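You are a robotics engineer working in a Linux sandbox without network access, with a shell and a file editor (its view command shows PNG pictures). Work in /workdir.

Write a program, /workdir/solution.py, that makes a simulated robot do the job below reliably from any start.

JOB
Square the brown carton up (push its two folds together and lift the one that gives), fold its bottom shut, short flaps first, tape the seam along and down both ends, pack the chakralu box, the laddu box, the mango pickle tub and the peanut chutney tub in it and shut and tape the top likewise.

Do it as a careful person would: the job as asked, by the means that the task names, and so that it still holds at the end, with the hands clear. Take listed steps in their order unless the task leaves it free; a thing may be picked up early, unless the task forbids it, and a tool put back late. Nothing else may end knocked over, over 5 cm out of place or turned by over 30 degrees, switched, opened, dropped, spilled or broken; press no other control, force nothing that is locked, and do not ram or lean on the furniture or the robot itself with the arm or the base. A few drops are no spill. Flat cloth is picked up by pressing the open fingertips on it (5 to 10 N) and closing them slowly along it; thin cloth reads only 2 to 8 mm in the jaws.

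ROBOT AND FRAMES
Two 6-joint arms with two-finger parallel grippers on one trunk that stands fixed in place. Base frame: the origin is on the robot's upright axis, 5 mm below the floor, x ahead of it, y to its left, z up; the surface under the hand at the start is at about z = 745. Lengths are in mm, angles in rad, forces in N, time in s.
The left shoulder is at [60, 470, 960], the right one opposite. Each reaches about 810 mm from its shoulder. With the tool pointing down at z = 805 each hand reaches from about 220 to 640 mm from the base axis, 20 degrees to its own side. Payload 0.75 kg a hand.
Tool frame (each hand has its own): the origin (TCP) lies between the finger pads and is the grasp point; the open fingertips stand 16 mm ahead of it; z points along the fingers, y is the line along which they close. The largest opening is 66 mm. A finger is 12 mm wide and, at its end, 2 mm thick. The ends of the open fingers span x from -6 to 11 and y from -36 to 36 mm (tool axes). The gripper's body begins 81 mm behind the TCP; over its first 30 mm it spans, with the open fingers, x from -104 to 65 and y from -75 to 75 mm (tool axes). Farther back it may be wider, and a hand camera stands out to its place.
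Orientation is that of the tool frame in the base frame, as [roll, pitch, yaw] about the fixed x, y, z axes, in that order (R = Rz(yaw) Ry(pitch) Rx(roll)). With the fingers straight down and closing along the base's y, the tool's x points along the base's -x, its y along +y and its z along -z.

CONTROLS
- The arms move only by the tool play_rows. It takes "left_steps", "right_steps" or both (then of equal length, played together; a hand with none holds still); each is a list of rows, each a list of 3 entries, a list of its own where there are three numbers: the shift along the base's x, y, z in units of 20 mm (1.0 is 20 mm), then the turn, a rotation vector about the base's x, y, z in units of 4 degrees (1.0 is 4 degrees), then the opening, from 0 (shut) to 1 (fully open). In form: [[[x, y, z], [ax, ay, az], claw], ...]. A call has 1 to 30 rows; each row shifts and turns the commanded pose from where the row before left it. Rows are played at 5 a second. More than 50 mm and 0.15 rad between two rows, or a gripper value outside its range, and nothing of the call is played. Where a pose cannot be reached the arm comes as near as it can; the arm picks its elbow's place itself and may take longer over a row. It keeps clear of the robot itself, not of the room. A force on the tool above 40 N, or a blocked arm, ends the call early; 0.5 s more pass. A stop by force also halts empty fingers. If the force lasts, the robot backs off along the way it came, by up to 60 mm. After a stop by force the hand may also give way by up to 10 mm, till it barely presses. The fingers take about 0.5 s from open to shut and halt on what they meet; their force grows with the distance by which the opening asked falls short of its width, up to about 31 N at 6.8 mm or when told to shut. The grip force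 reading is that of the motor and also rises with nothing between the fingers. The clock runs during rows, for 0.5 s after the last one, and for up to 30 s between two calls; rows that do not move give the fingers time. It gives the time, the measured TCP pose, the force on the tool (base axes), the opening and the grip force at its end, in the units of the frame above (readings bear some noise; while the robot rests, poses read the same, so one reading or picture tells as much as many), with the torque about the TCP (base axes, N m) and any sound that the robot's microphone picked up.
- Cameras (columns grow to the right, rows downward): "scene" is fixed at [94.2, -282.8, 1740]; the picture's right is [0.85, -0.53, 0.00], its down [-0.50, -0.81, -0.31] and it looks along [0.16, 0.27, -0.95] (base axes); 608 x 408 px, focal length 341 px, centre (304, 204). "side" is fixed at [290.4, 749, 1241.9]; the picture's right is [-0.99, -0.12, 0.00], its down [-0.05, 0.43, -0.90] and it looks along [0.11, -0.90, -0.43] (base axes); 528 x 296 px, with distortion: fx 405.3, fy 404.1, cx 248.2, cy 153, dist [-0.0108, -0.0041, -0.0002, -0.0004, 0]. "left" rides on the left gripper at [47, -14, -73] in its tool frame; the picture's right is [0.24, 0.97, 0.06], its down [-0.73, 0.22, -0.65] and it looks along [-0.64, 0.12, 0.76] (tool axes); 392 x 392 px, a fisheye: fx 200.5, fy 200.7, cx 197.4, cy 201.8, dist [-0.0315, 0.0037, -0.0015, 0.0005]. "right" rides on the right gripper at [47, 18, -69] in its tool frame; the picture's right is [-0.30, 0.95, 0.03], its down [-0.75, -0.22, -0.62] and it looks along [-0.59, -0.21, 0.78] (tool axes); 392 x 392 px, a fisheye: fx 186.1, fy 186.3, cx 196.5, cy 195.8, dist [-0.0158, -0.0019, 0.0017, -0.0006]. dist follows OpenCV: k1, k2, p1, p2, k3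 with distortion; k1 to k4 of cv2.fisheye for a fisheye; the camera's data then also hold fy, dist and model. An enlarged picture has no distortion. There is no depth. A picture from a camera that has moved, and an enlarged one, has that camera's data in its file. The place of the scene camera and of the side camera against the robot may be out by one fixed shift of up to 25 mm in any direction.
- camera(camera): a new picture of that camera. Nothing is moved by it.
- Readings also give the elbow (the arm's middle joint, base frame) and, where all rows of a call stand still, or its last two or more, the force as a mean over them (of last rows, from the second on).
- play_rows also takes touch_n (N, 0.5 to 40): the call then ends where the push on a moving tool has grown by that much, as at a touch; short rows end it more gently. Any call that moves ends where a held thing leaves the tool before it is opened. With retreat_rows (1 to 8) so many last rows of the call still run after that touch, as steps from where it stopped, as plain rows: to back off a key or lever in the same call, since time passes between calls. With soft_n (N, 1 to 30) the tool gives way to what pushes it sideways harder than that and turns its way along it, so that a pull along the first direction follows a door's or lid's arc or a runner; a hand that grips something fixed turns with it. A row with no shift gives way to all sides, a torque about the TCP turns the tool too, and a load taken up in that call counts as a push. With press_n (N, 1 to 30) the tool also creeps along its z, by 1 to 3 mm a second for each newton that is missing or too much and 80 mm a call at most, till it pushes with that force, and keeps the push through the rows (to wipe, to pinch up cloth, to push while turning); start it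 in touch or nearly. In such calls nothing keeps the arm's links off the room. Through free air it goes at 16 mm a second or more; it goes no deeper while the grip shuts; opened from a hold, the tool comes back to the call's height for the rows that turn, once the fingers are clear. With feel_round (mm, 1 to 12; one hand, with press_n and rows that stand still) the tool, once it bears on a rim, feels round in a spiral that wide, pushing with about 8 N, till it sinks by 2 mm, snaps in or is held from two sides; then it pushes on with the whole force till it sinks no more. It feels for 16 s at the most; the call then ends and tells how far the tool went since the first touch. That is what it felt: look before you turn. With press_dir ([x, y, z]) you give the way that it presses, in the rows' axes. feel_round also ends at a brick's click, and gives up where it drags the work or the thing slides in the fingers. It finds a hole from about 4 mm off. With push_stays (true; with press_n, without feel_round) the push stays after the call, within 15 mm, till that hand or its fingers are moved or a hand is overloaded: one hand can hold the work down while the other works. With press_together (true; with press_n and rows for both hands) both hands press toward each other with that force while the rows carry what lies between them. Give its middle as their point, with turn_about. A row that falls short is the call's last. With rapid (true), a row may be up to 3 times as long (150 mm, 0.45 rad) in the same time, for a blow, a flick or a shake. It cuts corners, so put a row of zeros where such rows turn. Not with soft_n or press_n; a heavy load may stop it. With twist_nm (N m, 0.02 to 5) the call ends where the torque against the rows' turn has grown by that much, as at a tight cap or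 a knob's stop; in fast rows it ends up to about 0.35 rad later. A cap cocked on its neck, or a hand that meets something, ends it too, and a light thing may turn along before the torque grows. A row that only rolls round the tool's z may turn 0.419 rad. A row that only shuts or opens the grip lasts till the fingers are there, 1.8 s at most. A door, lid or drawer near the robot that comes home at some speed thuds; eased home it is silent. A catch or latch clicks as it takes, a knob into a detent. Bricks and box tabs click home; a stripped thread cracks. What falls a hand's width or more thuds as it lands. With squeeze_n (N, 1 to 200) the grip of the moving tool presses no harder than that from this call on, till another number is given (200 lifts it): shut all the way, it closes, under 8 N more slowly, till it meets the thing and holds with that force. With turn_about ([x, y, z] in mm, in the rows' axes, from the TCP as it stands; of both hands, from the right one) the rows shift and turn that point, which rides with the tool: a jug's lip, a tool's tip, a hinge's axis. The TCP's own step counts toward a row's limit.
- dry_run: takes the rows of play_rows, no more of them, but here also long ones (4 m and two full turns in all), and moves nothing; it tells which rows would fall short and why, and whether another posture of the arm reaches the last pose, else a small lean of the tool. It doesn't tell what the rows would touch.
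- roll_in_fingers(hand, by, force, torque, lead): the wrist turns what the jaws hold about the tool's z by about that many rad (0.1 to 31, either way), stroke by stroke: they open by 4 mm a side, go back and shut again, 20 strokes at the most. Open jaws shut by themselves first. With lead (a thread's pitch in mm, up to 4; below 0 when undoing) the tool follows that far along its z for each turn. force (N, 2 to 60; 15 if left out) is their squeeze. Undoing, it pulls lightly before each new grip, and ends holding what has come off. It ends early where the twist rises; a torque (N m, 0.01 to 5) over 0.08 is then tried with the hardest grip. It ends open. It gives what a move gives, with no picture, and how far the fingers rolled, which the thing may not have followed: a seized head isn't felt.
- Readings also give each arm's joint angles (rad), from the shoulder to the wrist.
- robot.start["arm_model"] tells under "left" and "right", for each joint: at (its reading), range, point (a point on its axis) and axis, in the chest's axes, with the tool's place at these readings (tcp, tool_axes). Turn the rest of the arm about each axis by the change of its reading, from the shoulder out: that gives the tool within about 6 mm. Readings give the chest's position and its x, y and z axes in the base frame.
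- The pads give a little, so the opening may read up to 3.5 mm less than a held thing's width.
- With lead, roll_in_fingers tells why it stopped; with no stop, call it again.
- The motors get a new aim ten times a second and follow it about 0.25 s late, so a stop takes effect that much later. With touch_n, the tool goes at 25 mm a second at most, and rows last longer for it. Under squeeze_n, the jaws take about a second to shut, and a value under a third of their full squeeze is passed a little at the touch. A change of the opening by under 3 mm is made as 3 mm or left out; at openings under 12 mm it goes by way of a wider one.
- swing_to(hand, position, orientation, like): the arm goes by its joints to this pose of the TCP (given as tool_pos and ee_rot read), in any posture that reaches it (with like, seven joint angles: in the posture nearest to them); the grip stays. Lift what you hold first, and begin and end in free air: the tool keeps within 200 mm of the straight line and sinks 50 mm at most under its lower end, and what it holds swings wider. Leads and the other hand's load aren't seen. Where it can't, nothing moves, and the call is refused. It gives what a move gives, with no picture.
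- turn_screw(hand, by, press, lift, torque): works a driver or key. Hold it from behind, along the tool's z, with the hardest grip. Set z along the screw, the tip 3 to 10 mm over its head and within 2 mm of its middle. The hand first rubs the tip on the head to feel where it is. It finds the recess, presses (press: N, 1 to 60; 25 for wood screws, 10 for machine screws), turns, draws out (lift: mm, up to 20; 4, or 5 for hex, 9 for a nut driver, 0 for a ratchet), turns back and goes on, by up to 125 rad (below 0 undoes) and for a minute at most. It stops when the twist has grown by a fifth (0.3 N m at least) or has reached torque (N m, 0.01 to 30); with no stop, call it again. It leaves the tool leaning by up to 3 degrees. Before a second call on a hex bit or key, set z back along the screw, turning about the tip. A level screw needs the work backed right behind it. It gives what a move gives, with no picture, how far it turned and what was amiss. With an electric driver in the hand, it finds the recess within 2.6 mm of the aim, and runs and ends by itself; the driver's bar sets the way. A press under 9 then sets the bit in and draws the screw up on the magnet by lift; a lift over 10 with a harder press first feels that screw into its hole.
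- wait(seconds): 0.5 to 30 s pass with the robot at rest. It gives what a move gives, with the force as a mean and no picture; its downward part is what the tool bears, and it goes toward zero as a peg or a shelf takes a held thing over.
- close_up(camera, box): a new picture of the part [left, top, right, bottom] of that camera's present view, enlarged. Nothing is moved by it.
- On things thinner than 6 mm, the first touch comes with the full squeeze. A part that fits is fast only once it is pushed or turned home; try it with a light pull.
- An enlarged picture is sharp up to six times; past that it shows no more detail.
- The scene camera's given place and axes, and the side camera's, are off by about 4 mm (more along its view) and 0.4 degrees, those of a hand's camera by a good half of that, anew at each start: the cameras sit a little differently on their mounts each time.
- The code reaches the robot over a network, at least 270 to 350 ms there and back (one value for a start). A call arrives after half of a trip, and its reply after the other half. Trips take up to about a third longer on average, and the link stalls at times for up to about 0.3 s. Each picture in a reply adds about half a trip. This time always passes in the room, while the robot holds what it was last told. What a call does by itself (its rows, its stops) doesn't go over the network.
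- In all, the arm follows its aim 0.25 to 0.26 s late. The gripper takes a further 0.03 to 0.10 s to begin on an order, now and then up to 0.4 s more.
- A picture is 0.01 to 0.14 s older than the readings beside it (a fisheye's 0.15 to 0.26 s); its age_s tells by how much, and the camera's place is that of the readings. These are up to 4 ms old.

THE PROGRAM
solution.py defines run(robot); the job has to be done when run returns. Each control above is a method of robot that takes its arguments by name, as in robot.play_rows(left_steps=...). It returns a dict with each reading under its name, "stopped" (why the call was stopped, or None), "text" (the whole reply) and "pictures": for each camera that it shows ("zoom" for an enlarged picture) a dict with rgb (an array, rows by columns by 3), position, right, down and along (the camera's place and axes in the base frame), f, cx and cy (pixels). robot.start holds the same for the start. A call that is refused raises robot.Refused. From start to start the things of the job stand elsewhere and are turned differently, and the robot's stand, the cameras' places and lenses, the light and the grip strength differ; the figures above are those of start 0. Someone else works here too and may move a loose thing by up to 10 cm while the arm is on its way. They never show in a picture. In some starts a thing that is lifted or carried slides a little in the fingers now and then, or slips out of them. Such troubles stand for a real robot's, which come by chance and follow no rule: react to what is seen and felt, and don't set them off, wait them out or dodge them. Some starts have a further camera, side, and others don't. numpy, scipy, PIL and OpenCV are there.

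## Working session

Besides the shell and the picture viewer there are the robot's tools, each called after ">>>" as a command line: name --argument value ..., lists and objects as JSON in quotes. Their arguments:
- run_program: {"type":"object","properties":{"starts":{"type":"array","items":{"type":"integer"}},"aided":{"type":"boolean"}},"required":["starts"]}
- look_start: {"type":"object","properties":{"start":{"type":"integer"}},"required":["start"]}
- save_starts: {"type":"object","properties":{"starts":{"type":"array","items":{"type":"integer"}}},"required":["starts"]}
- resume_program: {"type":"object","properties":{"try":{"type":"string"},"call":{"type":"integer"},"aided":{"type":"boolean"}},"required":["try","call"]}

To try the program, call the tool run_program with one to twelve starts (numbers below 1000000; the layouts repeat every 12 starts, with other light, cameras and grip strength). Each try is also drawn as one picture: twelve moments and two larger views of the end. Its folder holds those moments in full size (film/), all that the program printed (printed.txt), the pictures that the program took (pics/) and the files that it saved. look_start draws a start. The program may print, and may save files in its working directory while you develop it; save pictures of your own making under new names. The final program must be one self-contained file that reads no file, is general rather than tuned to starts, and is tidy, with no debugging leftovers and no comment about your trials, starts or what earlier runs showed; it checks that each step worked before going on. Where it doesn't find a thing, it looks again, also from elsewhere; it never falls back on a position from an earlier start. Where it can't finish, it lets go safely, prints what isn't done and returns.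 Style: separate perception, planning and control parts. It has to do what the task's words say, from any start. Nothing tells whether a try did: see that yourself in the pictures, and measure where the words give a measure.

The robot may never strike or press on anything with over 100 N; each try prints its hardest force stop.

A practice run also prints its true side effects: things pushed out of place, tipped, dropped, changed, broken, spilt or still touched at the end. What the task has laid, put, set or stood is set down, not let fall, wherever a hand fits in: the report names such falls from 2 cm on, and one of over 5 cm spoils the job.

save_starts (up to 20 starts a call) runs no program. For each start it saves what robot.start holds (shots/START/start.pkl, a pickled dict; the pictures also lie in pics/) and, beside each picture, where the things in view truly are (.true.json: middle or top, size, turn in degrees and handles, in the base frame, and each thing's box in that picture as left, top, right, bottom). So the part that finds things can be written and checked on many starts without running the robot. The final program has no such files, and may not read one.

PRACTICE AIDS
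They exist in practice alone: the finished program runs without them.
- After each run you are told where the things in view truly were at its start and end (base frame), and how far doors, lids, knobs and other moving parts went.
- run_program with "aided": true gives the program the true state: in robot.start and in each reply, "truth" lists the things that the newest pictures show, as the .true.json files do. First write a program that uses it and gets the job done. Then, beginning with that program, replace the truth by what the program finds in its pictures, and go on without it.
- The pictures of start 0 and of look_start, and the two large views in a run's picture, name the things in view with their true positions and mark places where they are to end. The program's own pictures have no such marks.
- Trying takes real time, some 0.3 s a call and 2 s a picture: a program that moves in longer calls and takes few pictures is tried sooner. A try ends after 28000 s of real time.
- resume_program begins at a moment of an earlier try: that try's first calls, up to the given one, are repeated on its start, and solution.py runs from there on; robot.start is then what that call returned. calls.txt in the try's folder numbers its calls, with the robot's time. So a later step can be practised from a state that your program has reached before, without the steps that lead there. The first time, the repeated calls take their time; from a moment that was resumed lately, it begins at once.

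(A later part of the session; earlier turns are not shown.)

```bash
cd /workdir && cat src/job.py
```

```text
def sin(deg):
    return math.sin(math.radians(deg))


def cos(deg):
    return math.cos(math.radians(deg))


def best_of(plan, cases, enough):
    """The first plan that scores enough, or else the best one; a plan begins with its score."""
    best, failure = None, None
    for case in cases:
        try:
            made = plan(*case)
        except Failed as error:
            failure = error
            continue
        if best is None or made[0] > best[0]:
            best = made
        if best[0] >= enough:
            break
    if best is None:
        raise failure
    log('best_of', case, '%.0f' % best[0])
    return best


def options(*choices, price=0.7):
    """Every combination of the choices; a later value of a choice costs a little more."""
    return {tuple(v for _, v in picks): price * sum(k for k, _ in picks) for picks in itertools.product(*map(enumerate, choices))}


def beside_flap(hinge, angle, radius, off):
    """Distance from the carton's middle, and height, of a point that far up a flap and that far off its outer side."""
    return hinge[0] - radius * sin(angle) + off * cos(angle), hinge[1] + radius * cos(angle) + off * sin(angle)


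END_HINGE, SIDE_HINGE = (LENGTH / 2 + CARD / 2, SHORT_HINGE), (WIDTH / 2 + CARD / 2, LONG_HINGE)
END, SIDE = LENGTH / 2 + CARD, WIDTH / 2 + CARD
X = vec(1, 0, 0)
HEAD_ON = 0.24


class Job:
    def __init__(self, rig, eyes):
        self.rig, self.eyes, self.room = rig, eyes, rig.room
        self.left, self.right = rig.hands

    def look(self, expect=None):
        self.carton = self.eyes.carton(expect or self.carton)
        self.room.things['carton'] = self.carton.solids()
        return self.carton

    def carry(self, goals):
        """Takes the carton between both hands' fingertips to the first of the goals (place, yaw, roll about its length) that the hands have room for."""
        rig, start = self.rig, self.carton
        panels = carton_panels(start.skew, start.flaps)
        index, places, _ = edge_samples(panels[2], 25)
        rim = panels[0][index] + np.einsum('nij,nj->ni', panels[1][index], places)
        lying = rot(UP, -start.yaw) @ start.axes
        others = join(*[b for name, b in self.room.things.items() if name not in ('carton', 'table')])

        def way(place, yaw, roll, lift):
            frames = [start]
            for t in np.linspace(0, 1, 3 + abs(roll) // 10):
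                axes = rot(UP, start.yaw + (yaw - start.yaw) * t * t) @ rot(X, roll * t) @ lying
                xy = start.origin[:2] + (place - start.origin[:2]) * min(1.0, 2 * t)
                frames.append(Frame((*xy, self.table + lift - (rim @ axes[2]).min()), axes))
            return frames + [frames[-1].shifted(-lift * UP)]

        def clasp(hand, frames, pair, down, away):
            side, spot = -hand.arm.side, np.clip(frames[0].axes[2] + frames[-1].axes[2], -1, 1)[1:] * (34, 27 - 18 * abs(sin(pair)))
            poses = []
            for frame, gap in zip(frames[:1] + frames + frames[-1:], [22] + [-10] * len(frames) + [20]):
                closing = frame.axes @ vec(0, cos(pair), sin(pair))
                across = np.cross(closing, frame.axes[:, 0])
                lean = np.clip((away * np.cross(UP, frame.axes[:, 0]) - down * UP) @ across, -down, down)
                R = tool_axes(-side * frame.axes[:, 0] + across * lean, closing)
                corner = vec(np.clip(-30 * side * R[:, 0] @ frame.axes[:, 0], -6, 6), 0, 16)
                poses.append((frame.point((side * (END + gap), *spot)) - R @ corner, R, 1.0))
            return poses

        def plan(place, yaw, roll):
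            room, frames = max(((min(10, min(box_distance(f.point(rim), others).min() for f in frames[2:])), frames)
                                for frames in (way(place, yaw, roll, lift) for lift in ((14, 45, 70) if roll else (0,)))), key=lambda item: item[0])
            chosen = {}
            for hand in rig.hands[::-1]:
                leans = (HEAD_ON,) if roll or hand is self.left else (0.8, 1.2)
                chosen[hand] = self.room.choose(hand, lambda *how: clasp(hand, frames, *how), options((0, 180, -20, 160, 20, 200, -40, 140, 40, 220)[:10 if roll else 2], leans, (0.2, 0.0), price=0.3))
            return min(room, *[min(c.gap, 60 * c.ease) for c in chosen.values()]), frames[-1], chosen

        _, end, chosen = best_of(plan, goals, enough=7)
        rig.jaws({h: 1.0 for h in rig.hands})
        for hand, choice in chosen.items():
            rig.travel(hand, choice.path[0])
        rig.move({h: c.poses[1] for h, c in chosen.items()}, speed=30)
        rig.trace({h: c.poses[2:-1] for h, c in chosen.items()}, speed=40, turn=18)
        rig.move({h: c.poses[-1] for h, c in chosen.items()}, speed=30)
        end = Carton(end.origin, end.axes, 90.0, start.flaps)
        self.look(end.flipped() if end.axes[2, 2] < -0.5 else end)

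    def fold_short_flaps(self):
        """Folds both short flaps right in and holds them there till they have lost their spring."""
        rig, top = self.rig, self.carton.upright()
        first = min(0.0, *self.carton.flaps[0, 1::2])

        def at(hand, angle, off, sign, sway):
            side, lean = -hand.arm.side, np.interp(angle, [-80, 0, 135], [60, 42, 20])
            u, z = beside_flap(END_HINGE, angle, np.interp(angle, [-80, 0, 135], [52, 38, 33]), 3.8 + off)
            return top.tool((side * u, 0, z), (-side * sin(lean), sway, -cos(lean)), (sign, 0, 0))

        def fold(hand, *how):
            p, R, grip = at(hand, first, 8, *how)
            outside = p - hand.arm.side * top.axes[:, 0] * (8 - 35 * sin(first)), R, grip
            return [outside] + [at(hand, a, -4 * (a > 100), *how) for a in np.linspace(first, 135, 13)]

        how = {h: rig.begin(h, lambda *o: fold(h, *o), options((1, -1), (0, 0.15, -0.15, 0.3, -0.3))) for h in rig.hands}
        rig.trace({h: fold(h, *how[h])[1:] for h in how}, speed=30)
        rig.wait(25)
        self.look()
        rig.trace({h: [at(h, a, off, *how[h]) for a, off in ((120, 0), (105, 0), (90, 0), (60, 0), (60, 25))] for h in how}, speed=30)
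        self.look()

    def fold_far_flap(self):
        """The right hand wedges the short flaps down and holds the carton by them; the left one folds the far flap."""
        rig, top = self.rig, self.carton.upright()

        def push(angle, off, sign, sway):
            v, z = beside_flap(SIDE_HINGE, angle, 62, 4.8 + off)
            return top.tool((-80, v, z), (0.8, np.interp(angle, [0, 60], [-0.25, 0]) + sway, -0.6), (0, sign, 0))

        def wedge(z, grip=0.9):
            return top.tool((0, -29, z), (0, 0.1, -1), (1, 0, 0), grip)

        how = rig.begin(self.left, lambda *o: [push(0, 15, *o)] + [push(a, 0, *o) for a in range(0, 91, 15)], options((1, -1), (0, -0.15, -0.3)))
        rig.begin(self.right, lambda: [wedge(110), wedge(24)], {(): 0})
        rig.move({self.right: wedge(60)}, speed=50); show(rig, 'wedge', self.right)
        for z in (44, 32, 21):
            rig.move({self.right: wedge(z)}, speed=15); show(rig, 'wedge', self.right); self.look()
        rig.jaws({self.right: 1.0}); show(rig, 'wedge', self.right); self.look()
        if self.carton.flaps[0, 1::2].min() < 85: raise Failed('wedge')
        rig.trace({self.left: [push(a, 0, *how) for a in range(0, 41, 10)]}, speed=12); show(rig); self.look()
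        rig.trace({self.left: [push(a, 0, *how) for a in range(50, 91, 10)] + [push(90, -15, *how)]}, speed=12); show(rig); self.look()
        rig.jaws({self.right: 0.4})
        rig.move({self.right: wedge(150, 0.4)})
        rig.wait(15)
        rig.trace({self.left: [push(a, 0, *how) for a in (90, 75, 60, 45)] + [push(45, 20, *how)]}, speed=40)
        self.look()

    def fold_near_flap(self):
        """The left hand braces the far wall; the right one folds the near flap."""
        rig, top = self.rig, self.carton.upright()

        def push(angle, off, sign, u):
            v, z = beside_flap(SIDE_HINGE, angle, np.interp(angle, [10, 45], [35, 62]), 6.8 + off)
            return top.tool((u, -v, z), (0, 0.6, -0.8), (sign, 0, 0), 1.0)

        def brace(gap, sign, sway):
            return top.tool((-50, SIDE + 1 + gap, 43), (0.72, sway, -0.55), (0, sign, 0))

        how = rig.begin(self.right, lambda *o: [push(0, 15, *o)] + [push(a, 0, *o) for a in range(0, 91, 15)], options((1, -1), (-50,)))
        held = rig.begin(self.left, lambda *o: [brace(20, *o), brace(-1, *o)], options((1, -1), (-0.45, -0.35)))
        rig.move({self.left: brace(0, *held), self.right: push(0, 0, *how)}, speed=30)
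        gap = 0.0
        for angle, off in [(a, 0) for a in range(10, 91, 10)] + [(90, -15)]:
            gap = np.clip(gap - (self.left.pose[0] - brace(0, *held)[0]) @ top.axes[:, 1], -25, 3)
            rig.move({self.right: push(angle, off, *how), self.left: brace(gap, *held)}, speed=8)
        rig.wait(15)
        rig.trace({self.right: [push(a, 0, *how) for a in (90, 75, 60, 45)] + [push(45, 25, *how)], self.left: [brace(20, *held)]}, speed=30)
        self.look()

    def take_gun(self):
        """Grips the gun's handle from above and rolls the gun upright on the table before lifting it."""
        rig, hand = self.rig, self.right
        gun = self.gun = self.eyes.gun()
        self.room.things['gun'] = gun.solids()
        grasp = gun.point(Gun.GRIP)
        cargo = Gun.balls()
        cargo[:, :3] = (cargo[:, :3] - Gun.GRIP) @ Gun.HELD

        def build(sign, skew, turn, ahead, across):
            poses = [(grasp + z * UP, gun.axes @ rot(UP, skew) @ Gun.HELD, 0.7) for z in (60, 0)]
            for roll in range(10, 91, 10):
                t = roll / 90
                axes = gun.axes @ rot(UP, skew + turn * t) @ rot((0, 1, 0), 20 * sin(roll)) @ rot(X, sign * roll)
                height = self.table - ((Gun.feet() - Gun.GRIP) @ axes[2]).min() + 3 * max(0, roll - 70)
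                poses.append((vec(grasp[0] + ahead * t, grasp[1] + across * t, height), axes @ Gun.HELD, 0.0))
            return poses

        def judge(path):
            bare = self.room.clearance(hand, path, ('gun',)).min() + 8
            hand.cargo = cargo
            laden = self.room.clearance(hand, path, ('gun', 'table')).min()
            hand.cargo = cargo[:0]
            return min(bare, laden)

        how = rig.begin(hand, build, options((1, -1), (0, 14, -14), (0, 30, -30), (0, -60, 60, -120), (0, -60, 60)), judge=judge)
        self.gun_way = poses = build(*how)
        rig.move({hand: poses[1]}, speed=60)
        rig.jaws({hand: 0.0}); show(rig, 'shut', hand)
        hand.load = (Gun.MASS - Gun.GRIP) @ Gun.HELD, 0.6 * Gun.WEIGHT
        rig.trace({hand: poses[2:]}, speed=60, turn=20)
        hand.load, hand.cargo, hand.level = (hand.load[0], Gun.WEIGHT), cargo, True
        del self.room.things['gun']
        self.gun_lifted = hand.aim

    def lay_gun_down(self):
        rig, hand, poses = self.rig, self.right, self.gun_way
        rig.travel(hand, self.gun_lifted)
        hand.load, hand.cargo, hand.level = (hand.load[0], 0.6 * Gun.WEIGHT), hand.cargo[:0], False
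        rig.trace({hand: [(p, R) for p, R, _ in poses[:0:-1]]}, speed=60, turn=20)
        hand.load = np.zeros(3), 0.0
        rig.jaws({hand: 0.7})
        rig.move({hand: poses[0]}, speed=60)
        self.gun = self.eyes.gun()
        self.room.things['gun'] = self.gun.solids()

    def tape(self):
        rig, top, L, R = self.rig, self.carton.upright(), self.left, self.right
        W, H = END + 12, LONG_HINGE + CARD / 2 + 12
        ready = [(W + 30, 8, 125, 0, 0)]
        first = [(W, 8, 125, 0, 0)] + [(W, z, 125, 5, -1) for z in (8, 20, 32, 44)] + [(W - 2, 60, 118, 2, -1), (110, 70, 100, 0, 0), (104, H + 3, 84, 0, 0)]
        first += [(u, H, 82, 0.7, 5) for u in (102, 85, 65, 45)]
        second = [(u, H, 80, 0.7, 5) for u in (20, -10, -40, -70, -95)] + [(-115, H, 80, 0.7, 4), (-W - 10, 56, 78, 0, 1), (-W - 8, 48, 55, 0, 0), (-W - 2, 44, 30, 0, 0)]
        second += [(-W, z, 28, -5, 1) for z in (44, 30, 18, 4)] + [(-W - 5, 6, 30, 0, 0), (-W - 20, 30, 45, 0, 0), (-W - 20, 140, 70, 0, 0)]
        seat = Frame(-Gun.GRIP @ Gun.HELD, Gun.HELD.T)

        def poses(track):
            out, q = [], vec(0.5, 0, 2, 0, -0.8, 0)
            for u, z, pitch, fu, fz in track:
                roller, force = top.point((u, 0, z)), top.axes @ vec(fu, 0, fz)
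                axes = top.axes @ rot((0, 1, 0), pitch) @ rot(X, 90) @ seat.axes.T
                p = roller - axes @ seat.point(Gun.ROLLER)
                q = R.solve(p, axes @ rot(UP, -3.5e-3 * np.cross(roller - p, force) @ axes[:, 2]), q)
                out.append((*R.place(R.against(q, roller, force)), 0.0))
            return out

        def hold(z, grip, sign):
            return top.tool((-75, 0, z), (0.85, -0.3, -0.43), (0.33 * sign, 0.94 * sign, 0), grip)

        def pin(z, sign):
            return top.tool((-45, 52, z), (0.3, -0.68, -0.67), (0.91 * sign, 0.4 * sign, 0))

        def go(track):
            for t, pose in zip(track, poses(track)):
                if not rig.move({R: pose}, speed=20, turn=12): raise Failed('stop')
                gshow(self, np.round(t[:3]))

        rig.begin(R, lambda: poses(ready + first + second), {(): 0})
        sign, = rig.begin(L, lambda s: [hold(115, 0.8, s), hold(50, 0.5, s), hold(80, 0.5, s), pin(75, s), pin(50, s)], options((1, -1)))
        rig.trace({L: [hold(80, 0.8, sign), hold(60, 0.6, sign), hold(8, 0.5, sign)]}, speed=30); show(rig, '', L)
        top = self.look().upright()
        tool = Frame(*R.pose)
        gun = self.eyes.held_gun(Gun(tool.point(seat.origin), tool.axes @ seat.axes))
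        seat = Frame(tool.local(gun.origin), tool.axes.T @ gun.axes)
        go(ready + first)
        rig.move({L: hold(90, 0.5, sign)}, speed=30)
        if self.look().flaps[0].min() < 80: return
        rig.move({L: pin(85, sign)}); rig.move({L: pin(12, sign)}, speed=30); show(rig, '', L)
        log('gaps', [round(self.room.clearance(R, q, ('carton',))[0]) for q in self.room.follow(R, poses(first[-1:] + second), R.aim)])
        self.look(); mark(self, 'half')
        go(second)
        rig.move({L: pin(100, sign)}); self.eyes.carton(self.carton, 'side'); self.look()
```

```bash
cd /workdir && cat src/ctl.py src/plan.py src/things.py
```

```text
class Failed(Exception):
    pass


class Hand:
    """One arm: its calibration, the aim in true joint angles, and the pose that the robot was last given."""
    FRICTION = np.radians([0.17, 0.48, 0.42, 0.16, 0.29, 0.18])
    FRICTION_PER_NM = np.radians([0.0, 0.093, 0.0, 0.1, 0.0, 0.0])
    SAG_PER_NM = np.radians([0.0, 0.175, 0.125, 0.52, 0.25, 0.9])
    GIVE_PER_NM = np.radians([0.45, 0.55, 0.42, 1.7, 0.9, 3.0])

    def __init__(self, name, reply):
        self.name = name
        self.arm = Arm(name)
        self.offset = np.zeros(6)
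        self.base = np.zeros(3)
        self.lens = np.zeros(6)
        self.load = np.zeros(3), 0.0
        self.cargo = np.zeros((0, 4))
        self.level = False
        self.read(reply)
        self.aim = self.joints.copy()
        self.told = self.arm.fk(self.joints - 0.77 * self.SAG_PER_NM * self.arm.gravity(self.joints))
        self.grip = min(1.0, self.width / 66.0)
        self.slack = np.zeros(6)
        self.bias = np.zeros(6)

    def read(self, reply):
        self.joints = joints_of(reply, self.name)
        fine = self.arm.ik(*pose_of(reply, self.name), self.joints)
        if fine is not None and np.abs(fine - self.joints).max() < 0.01:
            self.joints = fine
        self.width = reply[self.name + '_gripper_width']
        self.force = np.array(reply.get(self.name + '_mean force', reply[self.name + '_ft_force']), float)

    def place(self, q):
        p, R = self.arm.fk(q)
        return p + self.base, R

    def solve(self, p, R, near=None):
        q = self.arm.ik(p - self.base, R, self.aim if near is None else near)
        return None if q is None or self.arm.margin(q - self.offset) < 0.03 else q

    @property
    def pose(self):
        return self.place(self.joints + self.offset)

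    @property
    def goal(self):
        return self.place(self.aim)

    def against(self, q, point, force):
        """Joint angles to aim at, so that the arm stands at q while this force acts on it at the point."""
        _, _, points, axes = self.arm.chain(q)
        return q - self.GIVE_PER_NM * (np.cross(point - self.base - points, force / 1000) * axes).sum(1)

    def command(self, q):
        self.slack = np.clip(self.slack + (q - self.aim) / math.radians(0.12), -1, 1)
        self.aim = q
        own, carried = self.arm.gravity(q), self.arm.carrying(q, *self.load)
        friction = self.FRICTION + self.FRICTION_PER_NM * np.abs(own + carried)
        return self.arm.fk(q - self.offset + friction * self.slack - self.SAG_PER_NM * own - self.GIVE_PER_NM * carried - self.bias)


class Rig:
    ROWS = 30

    def __init__(self, robot):
        self.robot = robot
        self.left, self.right = self.hands = [Hand(h, robot.start) for h in HANDS]
        self.room = Room(self.hands)

    def read(self, reply):
        self.last = reply
        for hand in self.hands:
            hand.read(reply)

    def wait(self, seconds=0.5):
        self.read(self.robot.wait(seconds=seconds))

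    def play(self, paths, **options):
        """Plays lists of (true joint angles, grip), one list a hand. True if it ran to its end."""
        count = max(len(path) for path in paths.values())
        rows = {hand: [] for hand in paths}
        for i in range(count):
            steps = {}
            for hand, path in paths.items():
                q, hand.grip = path[min(i, len(path) - 1)]
                p, R = hand.command(q)
                steps[hand] = p - hand.told[0], rotvec(R @ hand.told[1].T)
                hand.told = p, R
            parts = max(1, math.ceil(max(max(np.linalg.norm(d) / 48, np.linalg.norm(w) / 0.145) for d, w in steps.values())))
            for hand, (d, w) in steps.items():
                rows[hand] += [[(d / 20 / parts).tolist(), (np.degrees(w) / 4 / parts).tolist(), float(hand.grip)]] * parts
        total = len(next(iter(rows.values())))
        size = math.ceil(total / math.ceil(total / self.ROWS))
        for i in range(0, total, size):
            self.read(self.robot.play_rows(**{hand.name + '_steps': r[i:i + size] for hand, r in rows.items()}, **options))
            if self.last['stopped'] or 'out of reach' in self.last['text']:
                for hand in paths:
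                    hand.told = pose_of(self.last, hand.name)
                    hand.aim = hand.joints + hand.offset
                return False
        return True

    def trace(self, ways, speed=120.0, turn=30.0, **options):
        """Moves the tools on straight lines through way points (place, axes[, grip]); the hands pass their points together."""
        paths = {hand: [] for hand in ways}
        state = {hand: (*hand.goal, hand.grip, hand.aim) for hand in ways}
        for i in range(max(len(w) for w in ways.values())):
            ends = {hand: w[min(i, len(w) - 1)] for hand, w in ways.items()}
            n = max(max(np.linalg.norm(e[0] - state[h][0]) / speed, np.degrees(np.linalg.norm(rotvec(e[1] @ state[h][1].T))) / turn) for h, e in ends.items())
            n = max(1, math.ceil(5 * n - 0.01))
            for hand, end in ends.items():
                p, R, grip, q = state[hand]
                grip = end[2] if len(end) > 2 else grip
                w = rotvec(end[1] @ R.T)
                for k in range(1, n + 1):
                    q = hand.solve(p + (end[0] - p) * k / n, from_rotvec(w * k / n) @ R, q)
                    if q is None:
                        raise Failed('the %s hand cannot reach %s' % (hand.name, np.round(end[0])))
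                    paths[hand].append((q, grip))
                state[hand] = end[0], end[1], grip, q
        return self.play(paths, **options)

    def move(self, goals, **options):
        return self.trace({hand: [g] for hand, g in goals.items()}, **options)

    def swing(self, goals, rate=6.0):
        """Moves by the joints to the given joint angles."""
        n = max(2, math.ceil(max(np.degrees(np.abs(q - hand.aim) * vec(1.8, 1.8, 1.4, 1, 1, 1)).max() for hand, q in goals.items()) / rate))
        return self.play({hand: [(hand.aim + (q - hand.aim) * k / n, hand.grip) for k in range(1, n + 1)] for hand, q in goals.items()})

    def travel(self, hand, goal, rate=6.0):
        """Takes one arm to the given joint angles by a free way."""
        path, last = [], hand.aim
        for q in self.room.route(hand, goal):
            n = max(2, math.ceil(np.degrees(np.abs(q - last) * vec(1.8, 1.8, 1.4, 1, 1, 1)).max() / rate))
            path += [last + (q - last) * k / n for k in range(1, n + 1)]
            last = q
        while path:
            straight = [abs(q[4]) < 0.2 or q[2] < 0.4 for q in path]
            n = next((k for k, s in enumerate(straight) if s != straight[0]), len(path))
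            if straight[0]:
                n = min(n + 1, len(path))
                done = self.leap(hand, path[n - 1])
            else:
                done = self.play({hand: [(q, hand.grip) for q in path[:n]]})
            if not done or np.abs(hand.joints + hand.offset - path[n - 1]).max() > 0.3:
                raise Failed('the %s arm was stopped on its way' % hand.name)
            path = path[n:]

    def leap(self, hand, q):
        """Passes a straight wrist or elbow, where rows would not tell the joints which way to go."""
        p, R = hand.command(q)
        self.read(self.robot.swing_to(hand=hand.name, position=p.tolist(), orientation=Rotation.from_matrix(R).as_euler('xyz').tolist(), like=np.insert(q - hand.offset, 2, 0.0).tolist()))
        hand.told = p, R
        return not self.last['stopped']

    def begin(self, hand, build, options, **how):
        """Picks the best of the options, goes to the first of its poses and returns it."""
        choice = self.room.choose(hand, build, options, **how)
        if choice.poses[0][2] != hand.grip:
            self.jaws({hand: choice.poses[0][2]})
        self.travel(hand, choice.path[0])
        return choice.option

    def park(self, hand):
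        self.travel(hand, np.radians([10, -25, 110, 0, 75, 0]))

    def arrive(self, goals, within=1.0, tries=3, **options):
        """In free air: moves to the goals, and makes the same move again, corrected, till the tools do get there."""
        start = {hand: hand.goal for hand in goals}
        self.move(goals, **options)
        for _ in range(tries - 1):
            off = [h for h in goals if np.linalg.norm(h.pose[0] - h.goal[0]) > within]
            if not off:
                return
            for hand in off:
                hand.bias = hand.bias + np.clip(hand.joints + hand.offset - hand.aim, -0.03, 0.03)
            self.trace({hand: [start[hand], start[hand], goals[hand]] for hand in off}, **options)

    def jaws(self, grips, **options):
        return self.play({hand: [(hand.aim, g)] * 3 for hand, g in grips.items()}, **options)


DOWN = tool_axes((0, 0, -1), (0, 1, 0))
def box(centre, axes, half):
    return np.asarray(centre, float)[None], np.asarray(axes, float)[None], np.asarray(half, float)[None]


def join(*groups):
    return tuple(np.concatenate(x) for x in zip(*groups))


def box_distance(points, boxes):
    """Signed distance from each point to the nearest of the boxes."""
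    centre, axes, half = boxes
    d = np.abs((points @ axes.transpose(1, 0, 2).reshape(3, -1)).reshape(points.shape[:-1] + (-1, 3)) - np.einsum('bi,bij->bj', centre, axes)) - half
    return (np.linalg.norm(np.maximum(d, 0), axis=-1) + np.minimum(d.max(-1), 0)).min(-1)


def gripper_balls(side, width):
    """The gripper as balls (x, y, z, radius) in the tool's frame."""
    fingers = ((12, 0, 5, 3.5, 1.5), (3, -3, 8, 5, 3.5), (-10, -6, 10, 7, 6.5), (-26, -9, 12, 10.5, 10), (-46, -14, 16, 14.5, 14), (-66, -14, 16, 14.5, 14))
    balls = [(x, s * (width / 2 + y), z, r) for z, x0, x1, r, y in fingers for x in (x0, x1) for s in (-1, 1)]
    balls += [(x, y, -87, 16) for x in (-14, 14) for y in (-61, -37, -12, 12, 37, 61)]
    balls += [(x, y, z, 17) for x, z in ((-97, -112), (-76, -121)) for y in (-8, 8)]
    balls += [(50, -16 * side, -77, 16), (-48, 0, -125, 18), (0, 0, -120, 33), (0, 0, -155, 35), (0, 0, -195, 35)]
    return np.array(balls, float)


Choice = collections.namedtuple('Choice', 'score option path gap ease poses')


class Room:
    """What the arms have to keep clear of, and ways round it."""
    MARGIN = 14.0

    def __init__(self, hands):
        self.hands = hands
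        self.things = {'base': box((0, 0, 790), np.eye(3), (195, 700, 95))}
        self.random = np.random.default_rng(0)

    @staticmethod
    def body(hand, q, grip=None):
        """Centres (postures x balls x 3) and radii of the balls that make up an arm and its load."""
        tcp, R, elbow = hand.arm.frames(np.atleast_2d(q))
        balls = np.vstack([gripper_balls(hand.arm.side, max(hand.width, 66 * hand.grip) if grip is None else 66 * grip), hand.cargo])
        wrist = tcp - R[:, :, 2] * Arm.HAND
        links = [wrist + (elbow - wrist) * t for t in (0.12, 0.26, 0.4, 0.55, 0.7, 0.85, 1.0)] + [elbow + (hand.arm.shoulder - elbow) * t for t in (0.2, 0.4)]
        centres = np.concatenate([tcp[:, None] + balls[:, :3] @ R.transpose(0, 2, 1), np.stack(links, 1)], 1)
        return centres + hand.base, np.r_[balls[:, 3], [40.0] * len(links)]

    def clearance(self, hand, q, skip=(), grip=None, other=None):
        """Least distance, for each posture, to the things not skipped and to the other arm."""
        centres, radii = self.body(hand, q, grip)
        gap = box_distance(centres, join(*[b for name, b in self.things.items() if name not in skip]))
        if 'arm' not in skip:
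            mate = self.hands[hand is self.hands[0]]
            there, sizes = self.body(mate, mate.aim if other is None else other)
            square = (centres ** 2).sum(-1)[:, :, None] + (there ** 2).sum(-1)[:, None] - 2 * centres @ there.transpose(0, 2, 1)
            gap = np.minimum(gap, (np.sqrt(np.maximum(square, 0)) - sizes).min(-1) - 8)
        gap = (gap - radii).min(-1)
        if hand.level:
            gap = np.minimum(gap, 55 - 100 * np.abs(hand.arm.frames(np.atleast_2d(q))[1][:, 2, 2]))
        return gap

    def follow(self, hand, poses, q):
        """Joint angles along straight moves through the poses, or None if the arm cannot make them."""
        path = [q]
        for a, b in zip(poses, poses[1:]):
            w = rotvec(b[1] @ a[1].T)
            n = max(1, math.ceil(max(np.linalg.norm(b[0] - a[0]) / 20, np.linalg.norm(w) / 0.1)))
            for k in range(1, n + 1):
                q = hand.solve(a[0] + (b[0] - a[0]) * k / n, from_rotvec(w * k / n) @ a[1], path[-1])
                if q is None or np.abs(q - path[-1]).max() > 0.45 or abs(q[4]) < 0.12:
                    return None
                path.append(q)

    def postures(self, hand, poses):
        """Every way for the arm to pass through the poses."""
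        first = [q for q in hand.arm.solutions(poses[0][0] - hand.base, poses[0][1]) if hand.arm.margin(q - hand.offset) > 0.05]
        return [path for path in (self.follow(hand, poses, q) for q in first) if path is not None]

    def choose(self, hand, build, options, skip=('carton',), judge=None):
        """Of the options (arguments of build, with their costs) the one whose poses the arm passes best, and its way through them."""
        best = None
        for option, cost in sorted(options.items(), key=lambda item: item[1]):
            if best and best[0] > 22 - cost:
                break
            poses = build(*option)
            for path in self.postures(hand, poses):
                grip = poses[0][2]
                gap = judge(path) if judge else min(self.clearance(hand, path, skip + ('arm',), grip).min(), self.clearance(hand, path[0], (), grip).min())
                ease = min(0.35, min(hand.arm.margin(q) for q in path), np.abs(path[:, 4]).min(), path[:, 2].min() - 0.6)
                score = min(gap, 12) + 30 * ease - 0.5 * np.abs(path[0] - hand.aim).sum() - cost
                if best is None or score > best[0]:
                    best = Choice(score, option, path, gap, ease, poses)
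        if best is None:
            raise Failed('the %s hand cannot reach %s' % (hand.name, np.round(poses[-1][0])))
        log('choose', hand.name, best[1], 'gap %.0f ease %.2f' % best[3:5], np.degrees(best[2][0]).round(), np.degrees(best[2][-1]).round(), nearest(self, hand, best[2], skip) if best[3] < 8 else '')
        return best

    def route(self, hand, goal):
        """Corners of a free way through the joints' space from the present aim to the goal."""
        start = hand.aim
        ends = np.minimum(self.clearance(hand, np.array([start, goal])) - 1.0, self.MARGIN)
        weight = vec(600, 600, 450, 200, 220, 120)

        def free(a, b):
            q = np.linspace(a, b, 2 + int(np.linalg.norm((b - a) * weight) / 15))
            near = np.array([np.linalg.norm((q - end) * weight, axis=1) for end in (start, goal)])
            need = np.minimum((ends[:, None] + 0.1 * near).min(0), self.MARGIN)
            return all((self.clearance(hand, q[k::3]) >= need[k::3]).all() for k in range(min(3, len(q))))

        def shorten(path):
            out = [path[0]]
            while len(path) > 1:
                k = next((k for k in range(len(path) - 1, 1, -1) if free(path[0], path[k])), 1)
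                path = path[k:]
                out.append(path[0])
            return out

        if free(start, goal):
            return [goal]
        low = np.maximum(np.minimum(start, goal) - vec(0.5, 0.8, 0.6, 0.5, 0.6, 0.4), np.maximum(Arm.LOW + 0.12, vec(-9, -0.9, 0.5, -9, -9, -9)))
        high = np.minimum(np.maximum(start, goal) + vec(0.3, 0.1, 0.6, 0.5, 0.6, 0.4), np.minimum(Arm.HIGH - 0.12, vec(9, 9, 2.6, 9, 9, 9)))
        trees = [[(start, None)], [(goal, None)]]
        for _ in range(600):
            target = self.random.uniform(low, high)
            reached = 0
            for tree in trees:
                node = min(tree, key=lambda n: np.linalg.norm((n[0] - target) * weight))
                for part in (1.0, 0.4, 0.15):
                    q = node[0] + (target - node[0]) * part
                    if free(node[0], q):
                        tree.append((q, node))
                        reached += part == 1.0
                        break
            if reached == 2:
                halves = [[], []]
                for half, tree in zip(halves, trees):
                    node = tree[-1]
                    while node:
                        half.append(node[0])
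                        node = node[1]
                path = shorten(halves[0][::-1] + halves[1][1:])
                for _ in range(2):
                    path = shorten([a + (b - a) * k / 4 for a, b in zip(path, path[1:]) for k in range(4)] + [path[-1]])[::-1]
                return path[1:]
        raise Failed('no free way for the %s arm' % hand.name)
class Frame:
    """A place with three axes."""
    TIP = vec(2.5, 0, 16)

    def __init__(self, origin, axes):
        self.origin, self.axes = np.asarray(origin, float), np.asarray(axes, float)

    @property
    def yaw(self):
        return math.degrees(math.atan2(self.axes[1, 0], self.axes[0, 0]))

    def point(self, p):
        return self.origin + np.asarray(p, float) @ self.axes.T

    def local(self, p):
        return (p - self.origin) @ self.axes

    def shifted(self, by):
        return Frame(self.origin + by, self.axes)

    def boxes(self, boxes):
        return self.point(boxes[0]), self.axes @ boxes[1], boxes[2]

    def tool(self, tip, pointing, closing, grip=0.0):
        """The tool's pose with the middle of its fingertips at this place of the frame."""
        R = self.axes @ tool_axes(pointing, closing)
        return self.point(tip) - R @ self.TIP, R, grip


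class Carton(Frame):
    def __init__(self, origin, axes, skew=90.0, flaps=((0,) * 4,) * 2):
        super().__init__(origin, axes)
        self.skew, self.flaps = skew, np.array(flaps, float)

    def solids(self):
        return self.boxes(carton_panels(self.skew, self.flaps))

    def flipped(self):
        """The same carton, told from its other end."""
        return Carton(self.origin, self.axes @ rot((1, 0, 0), 180), 180 - self.skew, self.flaps[::-1][:, [2, 1, 0, 3]])

    def upright(self):
        return Frame(self.origin, rot(UP, self.yaw))


class Good(Frame):
    """A box or a tub; its x runs along a box's length."""

    def __init__(self, origin, yaw, size, is_round):
        super().__init__(origin, rot(UP, yaw))
        self.size, self.is_round = np.asarray(size, float), is_round

    def solids(self):
        return box(self.origin, self.axes, self.size / 2)


class Gun(Frame):
    """The tape gun: x towards its nose, z up as it lies."""
    GRIP, ROLLER, ROLL, MASS = vec(-56, -17.5, -8), vec(141.5, -50.5, 2), vec(37, 8.5, 0), vec(20, 0, -3)
    HELD = tool_axes((-0.14, 0, -1), (0, -1, 0))
    HALF_HEIGHT, WEIGHT = 29.0, 2.5

    @classmethod
    def balls(cls):
        handle = [(x, -17.5, 0, 19) for x in (-140, -115, -90, -65, -40)]
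        roll = [(*(cls.ROLL + rot(UP, a) @ vec(28, 0, 0)), 33) for a in range(0, 360, 60)]
        nose = [(x, y, z, r) for x, y, r in ((141.5, -50.5, 13), (122, -38, 16), (100, -26, 20)) for z in (-16, 0, 16)]
        return np.array(handle + roll + nose, float)

    @classmethod
    def feet(cls):
        """The points on which it can rest."""
        return np.array([c * vec(1, 1, 0) + rot(UP, a) @ vec(r, 0, z) for c, r, z in ((cls.ROLLER, 12, -29), (cls.ROLL, 54, -26)) for a in range(0, 360, 20)])

    def solids(self):
        parts = [((-85, -17.5, 0), 0, (68, 11, 17)), (self.ROLL, 0, (50, 50, 29)), (self.ROLL, 45, (45, 45, 29)), ((118, -36, 0), -32, (42, 18, 29))]
        return self.boxes(join(*[box(c, rot(UP, a), h) for c, a, h in parts]))
```

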